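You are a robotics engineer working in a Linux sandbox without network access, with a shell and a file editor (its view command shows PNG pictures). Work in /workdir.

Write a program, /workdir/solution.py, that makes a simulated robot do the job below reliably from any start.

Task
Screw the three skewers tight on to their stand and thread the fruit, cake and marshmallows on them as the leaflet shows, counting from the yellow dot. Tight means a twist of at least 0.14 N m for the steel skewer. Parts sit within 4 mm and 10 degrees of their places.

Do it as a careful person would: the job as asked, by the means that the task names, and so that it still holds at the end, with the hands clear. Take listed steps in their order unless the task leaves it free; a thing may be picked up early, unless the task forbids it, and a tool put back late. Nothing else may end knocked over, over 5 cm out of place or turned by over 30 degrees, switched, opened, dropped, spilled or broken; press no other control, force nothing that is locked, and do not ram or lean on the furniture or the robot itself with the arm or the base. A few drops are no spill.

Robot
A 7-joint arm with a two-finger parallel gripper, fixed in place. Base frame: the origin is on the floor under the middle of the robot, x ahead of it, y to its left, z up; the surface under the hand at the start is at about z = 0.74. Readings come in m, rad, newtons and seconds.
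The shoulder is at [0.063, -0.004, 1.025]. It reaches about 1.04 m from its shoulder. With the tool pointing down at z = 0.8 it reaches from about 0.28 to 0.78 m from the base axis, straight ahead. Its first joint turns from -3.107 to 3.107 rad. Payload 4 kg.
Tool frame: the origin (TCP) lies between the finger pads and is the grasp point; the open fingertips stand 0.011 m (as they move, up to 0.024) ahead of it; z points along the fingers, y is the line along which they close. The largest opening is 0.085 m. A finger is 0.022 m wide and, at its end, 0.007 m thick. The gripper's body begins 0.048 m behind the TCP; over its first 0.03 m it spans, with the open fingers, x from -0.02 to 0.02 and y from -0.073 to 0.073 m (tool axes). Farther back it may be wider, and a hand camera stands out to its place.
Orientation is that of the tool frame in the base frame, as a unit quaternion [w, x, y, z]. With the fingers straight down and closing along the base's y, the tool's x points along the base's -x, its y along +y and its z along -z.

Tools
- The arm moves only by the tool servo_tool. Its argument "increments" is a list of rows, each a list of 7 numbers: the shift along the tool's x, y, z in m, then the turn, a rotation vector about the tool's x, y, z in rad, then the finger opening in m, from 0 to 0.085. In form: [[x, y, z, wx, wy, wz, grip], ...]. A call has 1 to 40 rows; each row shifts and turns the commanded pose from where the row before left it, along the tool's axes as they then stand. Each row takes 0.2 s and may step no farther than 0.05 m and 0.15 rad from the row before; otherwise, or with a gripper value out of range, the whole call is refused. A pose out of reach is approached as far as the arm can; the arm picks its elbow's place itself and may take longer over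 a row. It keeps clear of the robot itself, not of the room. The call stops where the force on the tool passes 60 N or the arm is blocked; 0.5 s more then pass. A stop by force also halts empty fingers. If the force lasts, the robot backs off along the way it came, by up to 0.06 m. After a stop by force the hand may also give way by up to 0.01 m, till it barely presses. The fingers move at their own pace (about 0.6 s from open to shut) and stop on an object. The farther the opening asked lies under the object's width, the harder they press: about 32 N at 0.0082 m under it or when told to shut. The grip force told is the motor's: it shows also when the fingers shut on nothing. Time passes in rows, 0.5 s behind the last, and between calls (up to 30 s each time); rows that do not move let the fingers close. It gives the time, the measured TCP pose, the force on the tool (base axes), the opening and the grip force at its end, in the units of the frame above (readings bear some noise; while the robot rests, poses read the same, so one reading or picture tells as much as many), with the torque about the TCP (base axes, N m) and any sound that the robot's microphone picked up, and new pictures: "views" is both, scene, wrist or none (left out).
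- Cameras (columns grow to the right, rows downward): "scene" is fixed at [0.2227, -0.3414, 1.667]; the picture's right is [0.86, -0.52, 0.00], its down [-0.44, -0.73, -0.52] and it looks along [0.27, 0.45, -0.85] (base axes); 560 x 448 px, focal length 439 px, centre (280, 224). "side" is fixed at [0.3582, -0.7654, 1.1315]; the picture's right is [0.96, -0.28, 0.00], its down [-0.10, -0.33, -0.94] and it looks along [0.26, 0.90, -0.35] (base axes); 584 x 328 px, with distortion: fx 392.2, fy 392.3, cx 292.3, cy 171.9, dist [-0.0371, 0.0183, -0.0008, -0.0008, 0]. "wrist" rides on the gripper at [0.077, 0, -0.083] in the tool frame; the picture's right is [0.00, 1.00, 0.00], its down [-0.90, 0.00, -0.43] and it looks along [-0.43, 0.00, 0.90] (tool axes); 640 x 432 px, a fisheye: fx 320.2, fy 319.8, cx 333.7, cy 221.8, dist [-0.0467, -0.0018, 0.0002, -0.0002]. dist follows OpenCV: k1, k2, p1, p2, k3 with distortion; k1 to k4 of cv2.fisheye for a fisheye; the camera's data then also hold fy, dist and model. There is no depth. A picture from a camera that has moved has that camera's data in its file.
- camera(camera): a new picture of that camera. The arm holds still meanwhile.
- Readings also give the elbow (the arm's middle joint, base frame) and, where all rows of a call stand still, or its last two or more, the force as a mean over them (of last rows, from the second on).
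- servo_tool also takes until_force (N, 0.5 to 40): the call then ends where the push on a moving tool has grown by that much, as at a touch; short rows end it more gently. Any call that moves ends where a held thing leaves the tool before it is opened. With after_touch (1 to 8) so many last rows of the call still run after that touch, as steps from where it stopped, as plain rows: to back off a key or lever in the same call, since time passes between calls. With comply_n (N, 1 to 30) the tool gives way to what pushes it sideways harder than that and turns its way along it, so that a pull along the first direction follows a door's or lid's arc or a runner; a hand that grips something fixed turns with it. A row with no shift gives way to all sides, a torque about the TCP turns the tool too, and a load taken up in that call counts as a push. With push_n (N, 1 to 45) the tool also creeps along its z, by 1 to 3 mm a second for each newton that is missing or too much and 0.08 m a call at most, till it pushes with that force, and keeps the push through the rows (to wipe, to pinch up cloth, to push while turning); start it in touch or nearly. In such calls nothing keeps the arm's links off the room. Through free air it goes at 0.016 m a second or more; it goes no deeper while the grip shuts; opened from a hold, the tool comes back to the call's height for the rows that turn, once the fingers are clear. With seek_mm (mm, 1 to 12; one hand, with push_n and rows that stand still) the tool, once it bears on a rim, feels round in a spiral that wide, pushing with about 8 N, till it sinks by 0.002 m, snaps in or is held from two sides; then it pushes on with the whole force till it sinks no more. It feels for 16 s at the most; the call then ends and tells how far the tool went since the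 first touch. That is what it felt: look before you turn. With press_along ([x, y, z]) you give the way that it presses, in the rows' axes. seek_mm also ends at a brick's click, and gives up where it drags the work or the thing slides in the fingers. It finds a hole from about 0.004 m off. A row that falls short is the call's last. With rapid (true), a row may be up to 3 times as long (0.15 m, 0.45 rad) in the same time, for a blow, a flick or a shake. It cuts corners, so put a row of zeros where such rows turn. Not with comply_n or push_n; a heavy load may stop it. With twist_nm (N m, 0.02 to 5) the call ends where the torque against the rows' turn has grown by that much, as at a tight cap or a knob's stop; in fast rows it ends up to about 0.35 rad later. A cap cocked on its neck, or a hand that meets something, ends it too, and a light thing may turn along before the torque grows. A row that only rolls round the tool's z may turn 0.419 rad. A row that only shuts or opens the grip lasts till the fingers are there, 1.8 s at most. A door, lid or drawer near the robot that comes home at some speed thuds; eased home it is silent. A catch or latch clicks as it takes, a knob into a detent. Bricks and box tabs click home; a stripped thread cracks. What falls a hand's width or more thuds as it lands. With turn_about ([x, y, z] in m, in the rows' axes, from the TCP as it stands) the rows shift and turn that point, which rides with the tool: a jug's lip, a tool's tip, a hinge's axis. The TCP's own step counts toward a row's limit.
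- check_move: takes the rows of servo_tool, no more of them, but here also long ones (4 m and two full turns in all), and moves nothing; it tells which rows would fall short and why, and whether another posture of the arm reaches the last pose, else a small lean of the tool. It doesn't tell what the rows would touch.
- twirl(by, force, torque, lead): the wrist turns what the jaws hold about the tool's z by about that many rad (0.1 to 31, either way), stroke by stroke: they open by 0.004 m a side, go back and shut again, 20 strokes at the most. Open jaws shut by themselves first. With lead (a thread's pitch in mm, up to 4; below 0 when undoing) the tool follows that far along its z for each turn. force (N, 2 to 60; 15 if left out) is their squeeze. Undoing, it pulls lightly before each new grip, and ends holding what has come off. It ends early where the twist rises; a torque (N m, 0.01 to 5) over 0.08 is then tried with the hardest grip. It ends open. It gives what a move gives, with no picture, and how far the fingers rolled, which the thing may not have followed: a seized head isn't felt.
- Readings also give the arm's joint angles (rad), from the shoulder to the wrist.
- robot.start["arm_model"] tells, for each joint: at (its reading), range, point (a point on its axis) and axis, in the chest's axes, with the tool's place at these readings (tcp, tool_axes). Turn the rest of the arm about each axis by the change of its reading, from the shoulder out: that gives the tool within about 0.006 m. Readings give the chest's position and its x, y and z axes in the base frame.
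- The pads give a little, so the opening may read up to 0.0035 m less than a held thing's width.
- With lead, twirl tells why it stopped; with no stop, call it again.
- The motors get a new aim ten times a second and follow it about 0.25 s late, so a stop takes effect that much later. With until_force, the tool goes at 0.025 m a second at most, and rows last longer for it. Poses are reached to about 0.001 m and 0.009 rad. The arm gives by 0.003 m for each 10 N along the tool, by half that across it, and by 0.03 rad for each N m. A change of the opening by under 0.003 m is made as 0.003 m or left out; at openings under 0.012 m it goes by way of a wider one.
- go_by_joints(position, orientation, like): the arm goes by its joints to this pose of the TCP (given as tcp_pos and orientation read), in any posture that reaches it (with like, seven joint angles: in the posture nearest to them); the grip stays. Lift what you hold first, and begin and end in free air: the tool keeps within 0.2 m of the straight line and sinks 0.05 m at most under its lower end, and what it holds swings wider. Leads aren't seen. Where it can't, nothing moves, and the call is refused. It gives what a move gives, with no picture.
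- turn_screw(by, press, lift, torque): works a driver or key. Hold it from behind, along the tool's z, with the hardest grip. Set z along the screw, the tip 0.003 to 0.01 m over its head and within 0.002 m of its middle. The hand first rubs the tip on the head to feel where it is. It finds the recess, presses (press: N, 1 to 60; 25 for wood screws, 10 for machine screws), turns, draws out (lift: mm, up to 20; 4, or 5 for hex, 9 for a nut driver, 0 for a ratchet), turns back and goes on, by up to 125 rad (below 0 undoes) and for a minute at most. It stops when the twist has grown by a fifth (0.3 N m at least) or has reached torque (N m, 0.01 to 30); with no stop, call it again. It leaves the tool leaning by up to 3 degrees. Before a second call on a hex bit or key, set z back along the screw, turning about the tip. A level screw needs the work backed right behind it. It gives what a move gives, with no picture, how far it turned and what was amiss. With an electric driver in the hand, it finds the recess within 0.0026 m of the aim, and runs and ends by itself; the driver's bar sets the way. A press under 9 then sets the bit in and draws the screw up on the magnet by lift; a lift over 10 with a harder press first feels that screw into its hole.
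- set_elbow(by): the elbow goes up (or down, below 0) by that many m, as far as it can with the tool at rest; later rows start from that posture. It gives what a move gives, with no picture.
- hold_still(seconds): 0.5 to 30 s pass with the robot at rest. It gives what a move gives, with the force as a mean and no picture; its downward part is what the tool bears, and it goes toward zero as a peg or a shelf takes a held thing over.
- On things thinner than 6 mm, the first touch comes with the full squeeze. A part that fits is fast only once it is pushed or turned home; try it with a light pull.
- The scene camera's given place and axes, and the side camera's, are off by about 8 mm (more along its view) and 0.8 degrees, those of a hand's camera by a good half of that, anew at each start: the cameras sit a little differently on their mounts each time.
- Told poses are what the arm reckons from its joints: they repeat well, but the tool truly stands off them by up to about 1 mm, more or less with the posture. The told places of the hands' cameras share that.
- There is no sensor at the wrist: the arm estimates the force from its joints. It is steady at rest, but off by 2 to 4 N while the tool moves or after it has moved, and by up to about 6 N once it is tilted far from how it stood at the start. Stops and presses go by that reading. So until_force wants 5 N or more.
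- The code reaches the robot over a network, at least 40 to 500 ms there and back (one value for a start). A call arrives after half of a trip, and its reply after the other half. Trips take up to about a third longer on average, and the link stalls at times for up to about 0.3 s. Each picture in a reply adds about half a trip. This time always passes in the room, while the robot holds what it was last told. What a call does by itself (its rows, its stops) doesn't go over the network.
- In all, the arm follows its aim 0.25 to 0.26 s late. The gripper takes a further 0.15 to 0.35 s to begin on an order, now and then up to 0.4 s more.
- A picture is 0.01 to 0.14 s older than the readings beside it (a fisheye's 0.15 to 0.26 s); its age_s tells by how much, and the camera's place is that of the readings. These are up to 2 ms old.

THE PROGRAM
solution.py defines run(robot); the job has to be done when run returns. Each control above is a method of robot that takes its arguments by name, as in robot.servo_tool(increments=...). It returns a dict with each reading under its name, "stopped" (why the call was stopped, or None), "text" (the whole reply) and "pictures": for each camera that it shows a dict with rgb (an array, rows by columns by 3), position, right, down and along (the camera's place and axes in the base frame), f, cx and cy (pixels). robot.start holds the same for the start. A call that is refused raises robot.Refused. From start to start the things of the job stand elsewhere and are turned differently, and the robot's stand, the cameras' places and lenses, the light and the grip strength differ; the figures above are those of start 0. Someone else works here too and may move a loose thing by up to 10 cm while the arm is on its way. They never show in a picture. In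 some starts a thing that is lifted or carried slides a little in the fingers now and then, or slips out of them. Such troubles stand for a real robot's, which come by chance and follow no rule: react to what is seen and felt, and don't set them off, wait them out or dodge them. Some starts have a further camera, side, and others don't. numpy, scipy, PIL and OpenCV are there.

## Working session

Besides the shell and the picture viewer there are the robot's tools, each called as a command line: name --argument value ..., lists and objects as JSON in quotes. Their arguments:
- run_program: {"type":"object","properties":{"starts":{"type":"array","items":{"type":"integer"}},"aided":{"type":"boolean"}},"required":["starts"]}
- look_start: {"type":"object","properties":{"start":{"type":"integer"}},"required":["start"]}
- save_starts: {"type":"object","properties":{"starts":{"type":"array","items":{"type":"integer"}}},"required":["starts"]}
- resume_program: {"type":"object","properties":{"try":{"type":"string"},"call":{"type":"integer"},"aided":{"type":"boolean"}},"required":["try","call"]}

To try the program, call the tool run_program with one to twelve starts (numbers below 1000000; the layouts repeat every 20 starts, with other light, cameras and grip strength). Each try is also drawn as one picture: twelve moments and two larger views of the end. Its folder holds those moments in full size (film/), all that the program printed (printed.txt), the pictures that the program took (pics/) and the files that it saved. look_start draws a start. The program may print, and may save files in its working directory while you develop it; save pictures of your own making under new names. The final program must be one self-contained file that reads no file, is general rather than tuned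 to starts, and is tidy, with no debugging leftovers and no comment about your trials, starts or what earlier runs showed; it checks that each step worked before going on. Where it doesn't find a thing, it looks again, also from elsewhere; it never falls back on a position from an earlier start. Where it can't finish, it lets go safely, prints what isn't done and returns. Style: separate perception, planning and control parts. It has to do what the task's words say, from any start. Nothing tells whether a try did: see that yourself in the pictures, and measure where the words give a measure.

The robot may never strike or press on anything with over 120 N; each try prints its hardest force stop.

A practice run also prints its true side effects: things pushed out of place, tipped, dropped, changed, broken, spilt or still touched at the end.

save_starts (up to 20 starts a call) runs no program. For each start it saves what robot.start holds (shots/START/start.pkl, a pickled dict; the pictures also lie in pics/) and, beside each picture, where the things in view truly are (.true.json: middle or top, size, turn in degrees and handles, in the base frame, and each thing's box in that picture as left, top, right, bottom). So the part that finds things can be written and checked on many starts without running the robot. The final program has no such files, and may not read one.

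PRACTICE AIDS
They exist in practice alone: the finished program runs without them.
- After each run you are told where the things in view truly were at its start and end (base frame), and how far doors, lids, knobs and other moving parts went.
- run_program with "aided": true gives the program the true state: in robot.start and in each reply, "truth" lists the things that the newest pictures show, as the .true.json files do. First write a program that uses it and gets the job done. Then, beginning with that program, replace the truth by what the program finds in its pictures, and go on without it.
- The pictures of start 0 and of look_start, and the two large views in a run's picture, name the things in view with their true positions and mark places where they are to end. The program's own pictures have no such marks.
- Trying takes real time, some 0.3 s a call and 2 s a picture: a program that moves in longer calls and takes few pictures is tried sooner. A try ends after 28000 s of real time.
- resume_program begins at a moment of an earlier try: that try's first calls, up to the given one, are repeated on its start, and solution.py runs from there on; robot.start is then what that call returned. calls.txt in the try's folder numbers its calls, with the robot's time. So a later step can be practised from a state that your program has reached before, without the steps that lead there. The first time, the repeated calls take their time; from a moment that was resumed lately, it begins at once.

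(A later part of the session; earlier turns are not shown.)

```bash
cd /workdir; cat src/d_ctrl.py src/e_job.py
```

```text
# ======================================================================================
# Control
# ======================================================================================

class Setback(Exception):
    """A step did not work out; the job looks again and decides what to do next."""


class Arm:
    """Moves the hand and keeps its newest readings."""

    FELL_SHORT, FELT_FORCE, FELT_TWIST = "out of reach", "as much as was asked", "the torque grew"

    def __init__(self, robot):
        self.robot = robot
        self.kinematics = Kinematics(robot.start)
        self.router = Router(self.kinematics)
        self.opening = min(robot.start["grip_width"], 0.085)
        self.note(robot.start)

    def note(self, reply):
        w, x, y, z = reply["orientation"]
        self.pose = Pose(np.array(reply["tcp_pos"]), Rotation.from_quat([x, y, z, w]).as_matrix())
        self.joints = np.array(reply["joint angles"])
        self.width, self.squeeze = round(max(reply["grip_width"], 0.0), 3), reply["gripper_force"]

    def call(self, control, **arguments):
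        try:
            reply = getattr(self.robot, control)(**arguments)
        except self.robot.Refused as refusal:
            raise Setback(f"{control} was refused: {refusal}") from None
        self.note(reply)
        return reply

    def servo(self, rows, **options):
        """Runs rows of servo_tool; gives why they stopped early, if they did."""
        for first in range(0, len(rows), 40):
            increments = [[*map(float, row), self.opening] for row in rows[first:first + 40]]
            reply = self.call("servo_tool", increments=increments, views="none", **options)
            if reply["stopped"] or self.FELL_SHORT in reply["text"]:
                return reply["stopped"] or self.FELL_SHORT
        return None

    def set_opening(self, opening):
        self.opening = float(np.clip(opening, 0.0, 0.085))
        self.servo(np.zeros((1, 6)))

    def is_near(self, pose, distance, angle):
        return (np.linalg.norm(pose.p - self.pose.p) < distance
                and np.linalg.norm(turn_between(self.pose.R, pose.R)) < angle)

    def try_slide(self, goal, step=0.02, **options):
        """Goes straight toward a pose; gives why it stopped early, if it did."""
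        shift, spin = goal.p - self.pose.p, turn_between(self.pose.R, goal.R)
        count = int(max(np.linalg.norm(shift) / step, np.linalg.norm(spin) / 0.1)) + 1
        return self.servo([[*shift @ self.pose.R @ turn(spin * k / count) / count, *spin / count]
                           for k in range(count)], **options)

    def slide(self, goal, step=0.02):
        if stop := self.try_slide(goal, step):
            raise Setback(stop)

    def reach(self, goal):
        """Goes straight to a pose, and takes up what the arm lacks of it."""
        self.slide(goal)
        for _ in range(4):
            if not self.is_near(goal, 0.0007, 0.008):
                self.slide(Pose(goal.p + 0.3 * (self.pose.p - goal.p), goal.R))

    def feel_toward(self, goal, force=6.0):
        """Goes straight toward a pose until something is really in the way; gives how far it is left off."""
        for _ in range(6):
            before = self.pose.p
            stop = self.try_slide(goal, 0.005, until_force=force)
            if stop and self.FELT_FORCE not in stop:
                raise Setback(stop)
            if not stop or np.linalg.norm(self.pose.p - before) < 0.0015:
                break
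        return np.linalg.norm(goal.p - self.pose.p)

    def travel(self, goal, posture, solids, load):
        """Goes by the joints to a pose, round the solids."""
        stops = self.router.route(self.joints, posture, np.vstack([hand_balls(self.width), load]), solids)
        if stops is None:
            raise Setback("no clear way for the arm")
        for q in stops[:-1]:
            self.swing(self.kinematics.pose(q), q)
        self.swing(goal, posture)

    def swing(self, pose, posture, halvings=2):
        """One move by the joints; if the arm refuses it, the same in two halves."""
        x, y, z, w = Rotation.from_matrix(pose.R).as_quat().tolist()
        try:
            reply = self.call("go_by_joints", position=pose.p.tolist(), orientation=[w, x, y, z],
                              like=posture.tolist())
        except Setback:
            if not halvings:
                raise
            halfway = (self.joints + posture) / 2
            self.swing(self.kinematics.pose(halfway), halfway, halvings - 1)
            return self.swing(pose, posture, halvings - 1)
        if reply["stopped"]:
            raise Setback(reply["stopped"])

    def holds_steel(self):
        """Tells whether the shut jaws are kept apart by a rod or a knob."""
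        return self.width > SKEWER.ROD_RADIUS

    def pinch(self, closed):
        """Closes slowly on a soft piece, and a little farther if the pads do not feel it."""
        for closer in (0.0, 0.0006, 0.0012):
            if abs(self.opening - closed - 0.005) > 0.003:
                self.set_opening(closed + 0.005)
            self.set_opening(closed - closer)
            if self.squeeze > 0.45:
                return

    def twirl(self, angle):
        """Spins what stands between the open jaws along its thread, clockwise as the hand sees it."""
        for _ in range(6):
            reply = self.call("twirl", by=float(max(angle, 1.0)), force=20.0, lead=1.0)
            angle -= reply["fingers rolled"]
            if reply["stopped"] or angle < 0.5:
                break
        self.opening = self.width

    def twist(self, point, angle, torque):
        """Turns the hand about the upright through a point; gives how far, and whether the torque was felt."""
        before, rows = self.pose.R, int(abs(angle) / 0.03)
        stop = self.servo([[0, 0, 0, *UP @ before * angle / rows]] * rows,
                          turn_about=self.pose.local(point).tolist(), twist_nm=torque)
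        if stop and self.FELT_TWIST not in stop:
            raise Setback(stop)
        return np.linalg.norm(turn_between(before, self.pose.R)), bool(stop)


class Eye:
    """The hand's camera, with what is known of its mount and its colour cast."""

    def __init__(self, arm):
        self.arm, self.mount, self.tint = arm, Pose(np.zeros(3)), None

    def look(self):
        self.arm.call("hold_still", seconds=0.5)
        picture = self.arm.robot.camera(camera="wrist")["pictures"]["wrist"]
        view = View(picture, self.arm.pose, self.arm.width, self.mount)
        if self.tint is not None:
            view.sort_colours(self.tint)
        return view


# ======================================================================================
# The job
# ======================================================================================

# The leaflet's three skewers, counted from the yellow dot; each from the bottom up.
RECIPE = [[FOODS[name] for name in skewer.split()] for skewer in (
    "cake strawberry marshmallow pineapple melon",
    "pineapple cake melon marshmallow strawberry",
    "melon marshmallow cake strawberry pineapple")]


class Job:
    """Takes the leaflet's steps in order. After a setback it looks at everything anew and tries again."""

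    TRIES = 8
    THREAD, TWIST = 21.0, 0.24      # rad that take a skewer down its stud; N m at which tightening stops

    def __init__(self, robot):
        self.arm = Arm(robot)
        self.eye, self.planner = Eye(self.arm), Planner(self.arm.router)
        self.stand = self.scene = None
        self.held = None        # the thing in the hand, posed in the tool's frame
        self.errand = None      # the kind and stud of a thing that was picked up and is not yet seen in place

    def steps(self):
        yield "find the stand and the parts", self.get_bearings
        for number in range(len(RECIPE)):
            yield f"set skewer {number + 1} on its stud", partial(self.set_skewer, number)
            yield f"screw skewer {number + 1} down", partial(self.screw_down, number)
            yield f"tighten skewer {number + 1}", partial(self.tighten, number)
        for layer, foods in enumerate(zip(*RECIPE)):
            for number, food in enumerate(foods):
                yield f"thread the {food.name} on skewer {number + 1}", partial(self.thread, number, layer)
        yield "take the hand away", self.rise

    def run(self):
        steps = list(self.steps())
        while steps and self.attempt(*steps[0]):
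            steps.pop(0)
        if steps:
            self.let_go()
            print("Not done:", "; ".join(name for name, _ in steps))
        else:
            print("All three skewers are screwed on and threaded.")

    def attempt(self, name, step):
        for tries in range(self.TRIES):
            self.planner.vary(0.3 * max(tries - 1, 0))
            try:
                if tries:
                    self.take_stock()
                step()
                return True
            except Setback as setback:
                print(f"{name}: {setback}")
        return False

    def let_go(self):
        try:
            if self.held:
                self.rise()
                self.put_down(None)
            self.rise()
        except Setback as setback:
            print(f"letting go: {setback}")

    # ---- moving and looking ----

    def load(self):
        """Balls that fill the held thing, in the tool's frame."""
        return moved(self.held.pose, self.held.kind.shape()) if self.held else np.zeros((0, 4))

    def go(self, plan, solids=None):
        """Brings the hand to a plan's first pose."""
        if plan is None:
            raise Setback("no pose for the hand is both clear and within reach")
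        if self.arm.is_near(plan.poses[0], 0.015, 0.2):
            self.arm.slide(plan.poses[0])
        else:
            self.arm.travel(plan.poses[0], plan.posture, solids or self.scene.solids(), self.load())

    def rise(self):
        """Lifts the hand straight up until it, and what it holds, is well over the skewers' tips."""
        pose = self.arm.pose
        shape = moved(pose, np.vstack([hand_balls(self.arm.width), self.load()]))
        self.arm.try_slide(pose.shifted(max(TABLE + 0.22 - (shape[:, 2] - shape[:, 3]).min(), 0) * UP))

    def look(self, plan=None, solids=None):
        """A view, from a plan's first pose or from where the hand is, less what the held thing hides."""
        if plan:
            self.go(plan, solids)
        view = self.eye.look()
        view.hide(moved(view.tool, self.load()))
        return view

    def overview(self):
        """Views of the whole table, from a height that is safe wherever things now lie."""
        skewers = self.stand and not self.stand.bare.all()
        solids = [slab(TABLE + (0.18 if skewers else 0.04)), self.scene.clutter if self.scene else BACKDROP]
        return [self.look(plan, solids) for plan in self.planner.overviews(self.arm.pose.p[1])]

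    def wanted(self):
        """How many things of each kind are not yet on the stand."""
        placed = [kind for kind, _ in self.stand.load()]
        return {kind: len(RECIPE) - placed.count(kind) for kind in (SKEWER, *FOODS.values())}

    def get_bearings(self):
        """Finds the stand, learns the camera's colours and mount from it, and finds the parts."""
        self.eye = Eye(self.arm)
        views = self.overview()
        self.eye.tint = table_tint(views, TABLE)
        for view in views:
            view.sort_colours(self.eye.tint)
        stand = Stand.find(views, TABLE)
        if stand is None:
            raise Setback("the stand is not in sight")
        close = [self.look(plan, [slab(TABLE + 0.04), BACKDROP]) for plan in self.planner.close_ups(stand)]
        self.eye.mount, agreement = calibrate(stand, views + close)
        if agreement < 0.55:
            raise Setback("the views of the stand do not agree")
        for view in views:
            view.settle(self.eye.mount)
        self.stand = stand
        self.scene = Scene(stand, views, self.wanted())

    def take_stock(self):
        """Finds out anew where everything is, also the thing that was on its way."""
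        self.rise()
        if self.stand is None:
            return
        in_hand = self.held and self.find_held(self.eye.look())
        self.held = in_hand or self.held
        views = self.overview()
        if not self.stand.follow(views):
            raise Setback("the stand is not in sight")
        if self.errand and not in_hand and self.has_arrived():
            self.held = None
        for view in views:
            for kind, pose in self.stand.load():
                view.hide(moved(pose, kind.shape()))
        self.scene = Scene(self.stand, views, self.wanted())
        if self.held and not in_hand and len(self.scene.loose(self.held.kind)) == self.wanted()[self.held.kind]:
            self.held = None
        if self.held and (not in_hand or self.planner.whim.any()):
            self.put_down(None)

    # ---- picking up and putting down ----

    def find_held(self, view):
        """The held thing as it now sits in the hand; None if it is gone. Steel is felt, food is seen."""
        if self.held.kind is SKEWER:
            return self.held if self.arm.holds_steel() else None
        return find_in_hand(self.held, view)

    def see_held(self):
        """Makes sure of the held thing; gives the view that was taken, less what that thing hides."""
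        view = self.eye.look()
        seen = self.find_held(view)
        if seen is None:
            raise Setback(f"the {self.held.kind.name} is not in the hand")
        self.held = seen
        view.hide(moved(view.tool, self.load()))
        return view

    def hover(self, kind, number):
        """Brings the hand over a thing of a kind; gives a grip that a look from there bears out."""
        if not self.scene.loose(kind):
            raise Setback(f"no {kind.name} is in sight")
        plan = self.planner.grasp(self.scene, self.scene.loose(kind), number, self.arm.joints)
        self.arm.set_opening(self.planner.PEEK)
        for _ in range(4):
            self.go(plan)
            view = self.look()
            if self.scene.missing(view) or not self.scene.refine(plan.thing, view):
                raise Setback("things are no longer where they were seen")
            plan = self.planner.grasp(self.scene, [plan.thing], number, self.arm.joints, inertia=2.0)
            if plan and self.arm.is_near(plan.poses[0], 0.015, 0.2):
                return plan
        raise Setback(f"the {kind.name} looks different each time")

    def pick(self, kind, number):
        arm, plan = self.arm, self.hover(kind, number)
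        over, at = plan.poses
        arm.set_opening(plan.opening)
        arm.reach(over)
        if arm.feel_toward(at) > 0.003:
            raise Setback(f"the fingers met something on their way to the {kind.name}")
        hold = arm.pose.inverse() @ at @ plan.hold
        if kind is not SKEWER:
            seen = find_in_hand(Thing(kind, hold), self.eye.look())
            if seen is None or np.linalg.norm(seen.pose.p - hold.p) > 0.005:
                raise Setback(f"the {kind.name} is not between the fingers")
        self.scene.things.remove(plan.thing)
        self.held, self.errand = Thing(kind, Pose(hold.p + (0, plan.hold.p[1] - hold.p[1], 0), plan.hold.R)), (kind, number)
        if kind is SKEWER:
            arm.set_opening(0.0)
        else:
            arm.pinch(plan.closed)
        arm.slide(over, 0.01)
        self.see_held()

    def put_down(self, number):
        """Lays the held thing in a clearing, so that it can be taken from there for a stud."""
        plan = self.planner.put_down(self.scene, self.held, self.arm.width, number)
        self.go(plan)
        self.arm.feel_toward(plan.poses[1])
        self.arm.set_opening(plan.opening)
        self.held = self.errand = None
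        self.scene.things.append(plan.thing)
        self.arm.slide(plan.poses[0])

    def fetch(self, kind, number):
        """Picks a thing up, with a stop in a clearing if need be; gives the plan that delivers it."""
        for _ in range(4):
            if not self.held:
                self.pick(kind, number)
            plan = self.planner.delivery(self.scene, self.held, self.arm.width, number)
            if plan and plan.cost < self.planner.REGRIP_COST:
                return plan
            self.put_down(number)
        raise Setback(f"no grip on the {kind.name} lets the hand set it in place")

    # ---- at the stand ----

    def confirm_stand(self, view):
        if not self.stand.confirm([view]):
            raise Setback("the stand is no longer where it was seen")

    def line_up(self, plan, number):
        """Brings the held thing right over its stud, and aims anew for as long as looks call for it."""
        for _ in range(5):
            self.go(plan)
            self.confirm_stand(self.see_held())
            plan = self.planner.delivery(self.scene, self.held, self.arm.width, number, self.arm.joints)
            if plan and self.arm.is_near(plan.poses[0], 0.015, 0.2):
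                self.arm.reach(plan.poses[1])
                aimed = self.held.pose
                self.see_held()
                if np.linalg.norm((self.arm.pose.R @ (self.held.pose.p - aimed.p))[:2]) < 0.0012:
                    return plan
        raise Setback(f"the {self.held.kind.name} does not sit still in the hand")

    def release(self, plan):
        """Opens the hand, draws it back the way it came, and looks whether the thing has stayed."""
        self.arm.set_opening(plan.opening)
        self.held = None
        self.arm.slide(plan.poses[1])
        self.arm.slide(plan.poses[0])
        if not self.has_arrived():
            raise Setback(f"the {self.errand[0].name} is not in its place")

    def has_arrived(self):
        """Finds out whether the thing that was on its way is in its place, and counts it if it is."""
        kind, number = self.errand
        if kind is SKEWER:
            arrived = self.feel_rod(number)
        else:
            arrived = self.stand.find_next(kind, number, self.look(self.planner.inspection(self.stand, number)))
        if arrived:
            self.stand.add(kind, number)
            self.errand = None
        return arrived

    def straddle_rod(self, number):
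        """Brings the open fingers down round the top of a standing skewer; gives the pose above it."""
        arm, plan = self.arm, self.planner.over_rod(self.stand, number)
        self.go(plan, self.scene.solids() + SKEWER.solids(self.stand.seat(number, 0.004)))
        arm.set_opening(plan.opening)
        self.confirm_stand(self.look())
        over, at = self.planner.over_rod(self.stand, number).poses
        arm.slide(over)
        if arm.feel_toward(at) > 0.003:
            raise Setback("the fingers met the skewer's tip")
        arm.reach(at)
        return over

    def feel_rod(self, number):
        """Tells whether the fingers find a rod where the skewer should stand."""
        over, opening = self.straddle_rod(number), self.arm.opening
        self.arm.set_opening(0.0)
        found = self.arm.holds_steel()
        self.arm.set_opening(opening)
        self.arm.slide(over)
        return found

    def set_skewer(self, number):
        if self.stand.bare[number]:
            plan = self.line_up(self.fetch(SKEWER, number), number)
            self.feel_for_stud(plan)
            self.release(plan)

    def feel_for_stud(self, plan):
        """Touches down on the stud at several places, and stays where the knob sinks over it."""
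        arm, (over, seated) = self.arm, plan.poses[1:]
        spots, depths = self.planner.touch_pattern(seated), []

        def touch(spot):
            arm.slide(Pose(np.array([*spot.p[:2], arm.pose.p[2]]), spot.R))
            arm.feel_toward(spot.shifted(-0.008 * UP), 5.0)
            return arm.pose.p[2]

        for spot in spots:
            depths.append(touch(spot))
            if depths[-1] < max(depths) - 0.0045:
                return
            arm.slide(arm.pose.shifted((max(depths) + 0.003 - depths[-1]) * UP))
            if np.ptp(depths) > 0.0045 and touch(spots[np.argmin(depths)]) < max(depths) - 0.0045:
                return
        raise Setback("the knob does not sink over the stud")

    def screw_down(self, number):
        """Spins the skewer down its thread by the top of its rod."""
        over, opening = self.straddle_rod(number), self.arm.opening
        try:
            self.arm.twirl(self.THREAD)
        finally:
            self.arm.set_opening(opening)
        self.arm.slide(Pose(over.p, self.arm.pose.R))

    def tighten(self, number):
        """Turns the knob, stroke by stroke, until it twice takes the full twist and hardly gives."""
        arm = self.arm
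        arm.set_opening(self.planner.PEEK)
        self.go(self.planner.at_knob(self.scene, number))
        self.confirm_stand(self.look())
        plan = self.planner.at_knob(self.scene, number, arm.joints)
        self.go(plan)
        arm.set_opening(plan.opening)
        before, at = plan.poses[:2]
        if arm.feel_toward(at) > 0.003:
            raise Setback("the fingers met something on their way to the knob")
        firm = 0
        for _ in range(30):
            arm.reach(at)
            arm.set_opening(0.0)
            try:
                turned, felt = arm.twist(self.stand.seat(number).p, -self.planner.STROKE, self.TWIST)
            finally:
                arm.set_opening(plan.opening)
            firm = firm + 1 if felt and turned < 0.3 else 0
            if firm == 2:
                break
        arm.slide(at)
        arm.slide(before)
        if firm < 2:
            raise Setback("the skewer does not get tight")

    def thread(self, number, layer):
        if len(self.stand.stacks[number]) > layer:
            return
        plan = self.line_up(self.fetch(RECIPE[number][layer], number), number)
        over, down = plan.poses[1:]
        aimed = self.held.pose
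        self.arm.feel_toward(over.shifted(-0.018 * UP))
        self.see_held()
        if np.linalg.norm(self.held.pose.p - aimed.p) > 0.005:
            raise Setback("the skewer's tip missed the hole")
        if self.arm.feel_toward(down) > 0.005:
            raise Setback("the piece sticks on the skewer")
        self.release(plan)


def run(robot):
    Job(robot).run()
```

```bash
cd /workdir; cat dev/inst.py; cat dev/mki.sh dev/show.sh dev/mkx2.sh; cat dev/P.py; cat dev/t26.py; ls; ls runs* tries* 2>/dev/null
```

```text
# ---- dev instrumentation (not part of the final program) ----
import pickle as _pk, sys as _sys, time as _tm, traceback as _tb
_LOG, _TXT, _J = [], [], {}
def _say(*a): _TXT.append('%7.1f ' % _J.get('t', 0) + ' '.join(str(x) for x in a))
def _flush():
    open('dev.txt', 'w').write('\n'.join(_TXT) + '\n'); _pk.dump(_LOG, open('log.pkl', 'wb'))
def _pp(P): return None if P is None else (P.p.copy(), P.R.copy())
def _stack():
    f, out = _sys._getframe(2), []
    while f:
        if isinstance(f.f_locals.get('self'), Job): out.append(f.f_code.co_name)
        f = f.f_back
    return [n for n in out if n not in ('run', 'attempt', 'look', '<listcomp>', '_attempt')]
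def _state():
    j = _J['job']; st = j.stand
    return dict(stand=st and (_pp(st.pose), st.bare.copy(), [[f.name for f in s] for s in st.stacks]), held=j.held and (j.held.kind.name, _pp(j.held.pose), j.held.score),
                errand=j.errand and (j.errand[0].name, j.errand[1]), mount=_pp(j.eye.mount), tint=j.eye.tint,
                things=j.scene and [(t.kind.name, _pp(t.pose)) for t in j.scene.things], boards=j.scene and [(_pp(b.pose), b.half) for b in j.scene.boards])
class _Robot:
    def __init__(s, r): s.r, s.start, s.Refused, s.n = r, r.start, r.Refused, 0
    def __getattr__(s, name):
        def f(**k):
            try: r = getattr(s.r, name)(**k)
            except s.Refused as e:
                _say('  REFUSED', name, str(e)[:150], 'from', _J['job'].arm.joints.round(2).tolist(), _J['job'].arm.pose.p.round(3).tolist(), {a: np.round(b, 3).tolist() for a, b in k.items() if a in ('like', 'position', 'orientation')}); raise
            s.n += 1; _J['t'] = r.get('t', _J.get('t', 0)); _J['last'] = r
            if name == 'camera':
                j = _J['job']; P = {a: b for a, b in r['pictures']['wrist'].items() if a != 'rgb'}
                _LOG.append(dict(n=s.n, t=_J['t'], pic=P, p=j.arm.pose.p, R=j.arm.pose.R, w=j.arm.width, truth=r.get('truth'), by=_stack(), **_state()))
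                _J['truth'] = r.get('truth'); _say('  pic', s.n, '<'.join(_stack()))
            else:
                extra = [l for l in r['text'].split('\n') if l.split(':')[0] not in ('t', 'tcp_pos', 'orientation', 'force', 'mean force', 'wrist_torque', 'grip_width', 'gripper_force', 'joint angles', 'elbow', 'chest position', 'chest axes') and not l.startswith('joints allow')]
                if extra: _say('  call', s.n, name, '<'.join(_stack()[:2]), r['tcp_pos'], r['force'], ' | '.join(x[:110] for x in extra))
            if s.n > _J.get('max', 1e9): raise SystemExit
            return r
        return f
def _wrap(cls, name, after):
    old = getattr(cls, name)
    def new(*a, **k):
        t0 = _tm.process_time(); r = old(*a, **k); after(r, _tm.process_time() - t0, *a); return r
    setattr(cls, name, new)
def _mm(v): return (np.asarray(v) * 1000).round(1).tolist()
def _dg(v): return np.degrees(v).round(1).tolist()
def _desc(pl):
    if pl is None: return 'NONE'
    R = pl.poses[-1].R
    return 'az%.0f lean%.0f roll%.0f cost %.1f op%.0f at %s' % (np.degrees(np.arctan2(*ahead(R)[1::-1])), np.degrees(np.arccos(-R[2, 2])), np.degrees(np.arcsin(R[2, 1])), pl.cost, pl.opening * 1000, pl.poses[-1].p.round(3).tolist())
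_KN = {'cake': 'cake', 'core': 'strawberry', 'mars': 'marshmallow', 'pine': 'pineapple', 'melo': 'melon', 'stee': 'skewer'}
def _true(kind, pose):
    c = pose.apply(0.081 * UP) if kind is SKEWER else pose.p
    T = [t for t in _J.get('truth') or [] if _KN.get(t['name'][:4]) == kind.name and np.linalg.norm(t['centre'] - c) < 0.03]
    return [('err', _mm(c - t['centre']), 'yaw', t['yaw'], 'tilt', t['tilt']) for t in T]
def _top(): return not any(f.name in ('onward_cost', 'put_down', 'work_out') for f in _tb.extract_stack() if f.name != 'put_down' or 'planner' not in (f.line or 'planner'))
_old_fih = find_in_hand
def find_in_hand(held, view):
    t0 = _tm.process_time(); r = _old_fih(held, view)
    _say('    hand', held.kind.name, 'NONE' if r is None else ('d', _mm(r.pose.p - held.pose.p), _dg(held.pose.R @ turn_between(held.pose.R, r.pose.R)), round(float(r.score), 2), _true(r.kind, view.tool @ r.pose), 'tilt %.0f' % np.degrees(np.arccos((view.tool @ r.pose).axis[2]))), 'f', _J['job'].arm.squeeze, '%.1fs' % (_tm.process_time() - t0))
    return r
_old_fit = fit_pose
def fit_pose(model, pose, *a, **k):
    r = _old_fit(model, pose, *a, **k)
    if isinstance(model, Stand): _say('    stand d', _mm((r[0].p - pose.p)[:2]), _dg(turn_between(pose.R, r[0].R)[2]), round(float(r[1]), 2))
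    return r
_old_cal = calibrate
def calibrate(stand, views):
    r = _old_cal(stand, views); _say('    calibrate', _mm(r[0].p), _dg(turn_between(np.eye(3), r[0].R)), round(float(r[1]), 2), 'stand', stand.pose.p.round(4).tolist(), _dg(np.arctan2(stand.pose.R[1, 0], stand.pose.R[0, 0]))); return r
_wrap(Scene, '__init__', lambda r, dt, s, st, v, w: _say('    scene', {k.name[:4]: (len(s.loose(k)), n) for k, n in w.items() if len(s.loose(k)) != n}, len(s.boards), 'boards %.1fs' % dt))
_wrap(Scene, 'missing', lambda r, dt, *a: r and _say('    missing', [(t.kind.name, t.pose.p.round(3).tolist()) for t in r]))
_wrap(Scene, 'refine', lambda r, dt, s, t, v: _say('    refine', t.kind.name, r, t.pose.p.round(3).tolist(), 'tilt %.0f' % np.degrees(np.arccos(t.pose.axis[2])), _true(t.kind, t.pose), '%.1fs' % dt))
_wrap(Stand, 'find_next', lambda r, dt, s, k, n, v: _say('    next', k.name, 'NONE' if r is None else (round(float(r.score), 2), round(float(r.share([v])), 2), _mm(s.seat(n).local(r.pose.p)), _dg(turn_between(s.pose.R, r.pose.R)), _true(k, r.pose))))
for _n in ('grasp', 'delivery', 'put_down', 'at_knob'):
    _wrap(Planner, _n, lambda r, dt, *a, _n=_n: isinstance(_sys._getframe(2).f_locals.get('self'), Job) and _say('    plan', _n, _desc(r), '%.1fs' % dt))
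_wrap(Arm, 'pinch', lambda r, dt, s, c: _say('    pinch', round(c * 1000, 1), '->', round(s.opening * 1000, 1), _J['last']['grip_width'], s.squeeze))
_wrap(Arm, 'feel_toward', lambda r, dt, s, *a: r > 0.001 and _say('    feel left', round(r * 1000, 1), s.pose.p.round(4).tolist()))
def _tw(r, dt, s, *a):
    b = s.robot.hold_still(seconds=0.5)['wrist_torque'][2] if _J.get('tq') else None
    _say('    twist', _dg(r[0]), r[1], _J['last']['wrist_torque'], _J['last']['gripper_force'], b)
_wrap(Arm, 'twist', _tw)
_old_attempt = Job.attempt
def _attempt(self, name, step):
    _say('STEP', name)
    try: return _old_attempt(self, name, step)
    finally: _flush()
Job.attempt = _attempt
_old_print = print
def print(*a): _say('PRINT', *a); _old_print(('%.0f ' % _J.get('t', 0) + ' '.join(map(str, a)))[:150])
def run(robot):
    _J['job'] = j = Job(_Robot(robot))
    try: j.run()
    except SystemExit: pass
    except Exception: _say(_tb.format_exc()); _old_print(_tb.format_exc()[-700:])
    finally: _flush()
#!/bin/bash
cd /workdir; cat src/[a-e]*.py dev/inst.py > solution.py; echo "$1" >> solution.py; python3 -m py_compile solution.py
#!/bin/bash
# show.sh run t0 t1 : compact log
awk -v a=$2 -v b=$3 '$1>=a && $1<=b' runs/$1/dev.txt | grep -v "  pic \|feel_for_stud" | sed -e 's/stopped in row \([0-9]*\): the force on the tool changed.*/FORCE r\1/' -e 's/; the commanded pose.*//' -e "s/[(']//g" -e 's/, /,/g' -e 's/  */ /g' | cut -c1-${4:-170}
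#!/bin/bash
cd /workdir; cat src/[a-e]*.py dev/inst.py dev/$1 > solution.py; python3 -m py_compile solution.py
import glob,sys
sys.path.insert(0,'/workdir/dev')
for _f in sorted(glob.glob('/workdir/src/[a-e]*.py')): exec(compile(open(_f).read(),_f,'exec'))
from data import *
def views_of(L,mount=Pose(np.zeros(3))): return [View(l['pic'],Pose(l['p'],l['R']),l['w'],mount) for l in L if l['cam']=='wrist']
def draw(rgb,view,model,pose,size=60,sc=4,reach=2):
    c=view.project(pose.p); x0,y0=int(c[0]-size),int(c[1]-size)
    M=np.float32([[sc,0,-x0*sc+sc/2],[0,sc,-y0*sc+sc/2]]); im=cv2.warpAffine(rgb[:,:,::-1],M,(2*size*sc,2*size*sc),flags=cv2.INTER_CUBIC)
    for v,e in match_edges(model,pose,[view],reach):
        for p,a in zip(v.project(e.points),e.agreement()):
            cv2.circle(im,(int((p[0]-x0)*sc+sc/2),int((p[1]-y0)*sc+sc/2)),1,(255,255,0) if a>0.4 else (255,0,255),-1)
    return im
def sheet(ims,cols,name='a'):
    H=max(i.shape[0] for i in ims);W=max(i.shape[1] for i in ims); M=np.zeros((H*((len(ims)+cols-1)//cols),W*cols,3),np.uint8)
    for k,i in enumerate(ims): r,c=divmod(k,cols);M[r*H:r*H+i.shape[0],c*W:c*W+i.shape[1]]=i if i.ndim==3 else i[...,None]
    cv2.imwrite(f'/workdir/v/{name}.png',M)
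def tint_of(V): return table_tint(V,0.74)
def calibrated(s):
    m,p,R,t=pickle.load(open('/workdir/dev/cal2.pkl','rb'))[s]; L,T=survey(s); V=views_of(L,mount_pose(m))
    for v in V: v.sort_colours(t)
    return L,T,V,Stand(Pose(p,R))
KINDS={'skewer':SKEWER,**FOODS}
class Run:
    def __init__(s,name):
        s.d=glob.glob(f'/workdir/runs/{name}*')[0] if '_' not in name else f'/workdir/runs/{name}'
        s.L={l['n']:l for l in pickle.load(open(s.d+'/log.pkl','rb'))}
        s.F=dict(zip(s.L,sorted(glob.glob(s.d+'/pics/*wrist.png'),key=lambda f:int(f.split('/')[-1].split('_')[0]))[-len(s.L):]))
        last=[l for l in s.L.values() if l['stand']]
        s.mount,s.tint=(Pose(*last[0]['mount']),last[0]['tint']) if last else (Pose(np.zeros(3)),None)
    def rgb(s,n): return cv2.imread(s.F[n])[:,:,::-1].copy()
    def view(s,n,mount=None):
        l=s.L[n]; v=View({**l['pic'],'rgb':s.rgb(n)},Pose(l['p'],l['R']),l['w'],mount or s.mount)
        if s.tint is not None: v.sort_colours(s.tint)
        return v
    def stand(s,n):
        p,b,k=s.L[n]['stand']; st=Stand(Pose(*p)); st.bare=b.copy(); st.stacks=[[FOODS[x] for x in a] for a in k]; return st
    def held(s,n):
        h=s.L[n]['held']; return h and Thing(KINDS[h[0]],Pose(*h[1]),h[2])
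    def by(s,name): return [n for n,l in s.L.items() if l['by'] and l['by'][0]==name]
def full(rgb,view,items,reach=2):
    im=cv2.resize(rgb[:,:,::-1],None,fx=1.5,fy=1.5,interpolation=cv2.INTER_CUBIC)
    for model,pose in items:
        for v,e in match_edges(model,pose,[view],reach):
            for p,a in zip(v.project(e.points),e.agreement()): cv2.circle(im,(int(p[0]*1.5+.25),int(p[1]*1.5+.25)),1,(255,255,0) if a>0.4 else (255,0,255),-1)
    return im
from P import *
def at(run,t): return min(run.L,key=lambda n:abs(run.L[n]['t']-t))
def truth_pose(l,kind,near):
    T=[t for t in l['truth'] if t['name'][:4]==dict(cake='cake',strawberry='core',marshmallow='mars',pineapple='pine',melon='melo')[kind.name]]
    t=min(T,key=lambda t:np.linalg.norm(t['centre']-near)); return t
if __name__=='__main__':
    ims=[]
    for name,t in (('019_start0',1210.9),('019_start0',2182.3),('019_start0',2390.9),('019_start9',962.9),('019_start9',1617.3),('019_start0',3052)):
        r=Run(name); n=at(r,t); v=r.view(n); h=r.held(n); rgb=r.rgb(n)
        im=cv2.resize(rgb[140:400,200:470,::-1],None,fx=1.6,fy=1.6,interpolation=cv2.INTER_CUBIC)
        if h:
            pose=v.tool@h.pose; s=Thing.fit(h.kind,pose,[v],(0.001, 0.002, 0.001, 0.03, 0.02, 0.03), (4, 3, 2, 2), v.tool.R)
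            print(name,t,round(s.score,2),s.share([v]),v.sharpness(pose.p),h.kind.colour_share(v,s.pose))
            for vv,e in match_edges(h.kind,pose,[v],2):
                for p in v.project(e.points): cv2.circle(im,(int((p[0]-200)*1.6),int((p[1]-140)*1.6)),1,(255,255,0),-1)
        ims.append(im)
    sheet(ims,3)
__pycache__
dev
pics
runs
shots
solution.py
src
start0
v
runs:
002_start0
003_start0
004_start20
005_start40
006_start40
007_start0
008_start0
009_start0
010_start0
011_start0
012_start0
013_start0
014_start0
015_start0
016_start0
016_start1
016_start10
016_start11
016_start13
016_start18
016_start2
016_start3
016_start4
016_start6
016_start7
016_start8
017_start0
018_start0
019_start0
019_start5
019_start9
020_start12
020_start5
020_start9
021_start5
```

```bash
cd /workdir; cat runs/019_start9/printed.txt; cat runs/019_start5/printed.txt; cat runs/019_start0/printed.txt
```

```text
963 thread the cake on skewer 1: the cake is not in the hand
1620 thread the melon on skewer 2: the held thing left the tool; the commanded pose is now the measured one
1882 thread the marshmallow on skewer 2: things are no longer where they were seen
1949 thread the marshmallow on skewer 2: things are no longer where they were seen
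2017 thread the marshmallow on skewer 2: things are no longer where they were seen
2412 All three skewers are screwed on and threaded.
1044 thread the strawberry on skewer 1: stopped in row 2: the held thing left the tool; the commanded pose is now the measured one
1138 thread the strawberry on skewer 1: the strawberry is not in the hand
1240 thread the strawberry on skewer 1: the strawberry is not in the hand
1345 thread the cake on skewer 2: stopped in row 4: the held thing left the tool; the commanded pose is now the measured one
1482 thread the marshmallow on skewer 3: stopped in row 5: the held thing left the tool; the commanded pose is now the measured one
1924 thread the strawberry on skewer 3: the strawberry is not in the hand
2156 All three skewers are screwed on and threaded.
273 set skewer 1 on its stud: the knob does not sink over the stud
1211 thread the pineapple on skewer 2: the pineapple is not between the fingers
1278 thread the pineapple on skewer 2: the pineapple is not between the fingers
1348 thread the pineapple on skewer 2: the pineapple is not between the fingers
1415 thread the pineapple on skewer 2: the pineapple is not between the fingers
1488 thread the pineapple on skewer 2: the pineapple is not between the fingers
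2182 thread the marshmallow on skewer 2: the marshmallow is not in the hand
2420 thread the melon on skewer 1: stopped in row 4: the held thing left the tool; the commanded pose is now the measured one
2561 thread the pineapple on skewer 3: the pineapple is not between the fingers
2628 thread the pineapple on skewer 3: the pineapple is not between the fingers
2699 thread the pineapple on skewer 3: the pineapple is not between the fingers
2764 thread the pineapple on skewer 3: the pineapple is not between the fingers
2832 thread the pineapple on skewer 3: the pineapple is not between the fingers
2901 thread the pineapple on skewer 3: the pineapple is not between the fingers
2966 thread the pineapple on skewer 3: the pineapple is not between the fingers
3052 thread the pineapple on skewer 3: the pineapple is not in the hand
3070 Not done: thread the pineapple on skewer 3; take the hand away
```

```bash
cd /workdir; grep -h "pinch" runs/019_start*/dev.txt | awk '{print $3,$5,$6,$7}' | sort | awk '{printf "%s>%s %.1f F%s | ", $1,$2,$3*1000,$4} NR%6==0{print ""}'; echo; cat dev/x2.py; cat runs/021_start5/printed.txt | cut -c1-400 | head -30
```

```text
26.8>26.2 25.3 F2.8 | 26.8>26.8 27.1 F0.9 | 26.8>26.8 27.3 F1.3 | 26.8>26.8 27.3 F1.7 | 26.8>26.8 27.5 F1.4 | 26.8>26.8 27.5 F1.8 | 
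26.8>26.8 27.5 F2.2 | 26.8>26.8 27.6 F1.7 | 26.8>26.8 27.6 F1.7 | 26.8>26.8 27.6 F1.9 | 27.5>26.3 26.9 F1.3 | 27.5>26.9 26.5 F1.6 | 
27.5>26.9 27.2 F1.5 | 27.5>27.5 27.5 F0.6 | 27.5>27.5 28.0 F1.1 | 27.5>27.5 28.1 F0.8 | 27.5>27.5 28.1 F1.1 | 27.5>27.5 28.1 F1.3 | 
27.5>27.5 28.3 F1.0 | 27.5>27.5 28.3 F1.0 | 29.5>28.3 28.5 F1.6 | 29.5>28.3 28.9 F0.1 | 29.5>28.9 28.9 F0.9 | 29.5>28.9 29.1 F0.8 | 
29.5>29.5 29.5 F0.9 | 29.5>29.5 29.6 F16.8 | 29.5>29.5 29.9 F1.4 | 29.5>29.5 30.0 F1.1 | 29.5>29.5 30.0 F1.2 | 29.5>29.5 30.0 F1.5 | 
29.5>29.5 30.5 F1.9 | 30.0>28.8 29.1 F1.3 | 30.0>28.8 29.3 F1.7 | 30.0>30.0 30.5 F0.8 | 30.0>30.0 30.5 F1.4 | 30.0>30.0 30.7 F0.7 | 
30.0>30.0 30.7 F1.1 | 30.0>30.0 30.7 F1.1 | 30.0>30.0 30.7 F1.2 | 30.0>30.0 30.7 F1.2 | 30.0>30.0 30.7 F1.2 | 30.0>30.0 30.7 F1.4 | 
30.0>30.0 30.7 F1.8 | 30.0>30.0 30.7 F2.1 | 30.0>30.0 30.7 F2.4 | 30.0>30.0 30.7 F2.6 | 30.0>30.0 30.7 F4.3 | 30.0>30.0 31.2 F3.6 | 
30.0>30.0 31.2 F4.1 | 30.0>30.0 31.9 F4.1 | 30.0>30.0 34.1 F2.6 | 
def _rd(r): return '%.1f/%.1f' % (r['grip_width']*1000, r['gripper_force'])
def run(robot):
    _J['job'] = j = Job(_Robot(robot)); A = j.arm; R = A.robot
    def go(g, rows=1, eps=0.0):
        A.opening=g; r = A.call('servo_tool', increments=[[0,0,eps,0,0,0,float(g)]]*rows, views='none'); return _rd(r)
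    def hold(s=0.5): return _rd(A.call('hold_still', seconds=s))
    try:
        _say('KEYS', list(robot.camera(camera='wrist').keys()))
        j.get_bearings()
        for kind in (SKEWER, FOODS['pineapple'], FOODS['melon']):
            if kind is SKEWER:
                old = list(grips_of(SKEWER)); grips_of(SKEWER)[:] = [old[1]]
                j.planner.onward_cost = lambda *a: 0.0
            plan = j.hover(kind, 0); over, at = plan.poses
            if kind is SKEWER: del j.planner.onward_cost
            A.set_opening(plan.opening); A.reach(over); A.feel_toward(at)
            W = 0.030 if kind is SKEWER else plan.closed + kind.squeeze
            for s in (0.3,0.6,0.9,1.2,1.5,1.8,2.1,2.5,3.0,4.0):
                out=[]
                for rows in (1,2,3):
                    go(W+0.004); out.append(go(W-s/1000, rows, 1e-5)+' '+go(W-s/1000,1,1e-5)+' '+hold(2.0))
                _say('GRIP', kind.name, s, ' | '.join(out))
            A.set_opening(plan.opening); A.slide(over); _flush()
    except Exception: _say(_tb.format_exc())
    finally: _flush()
```

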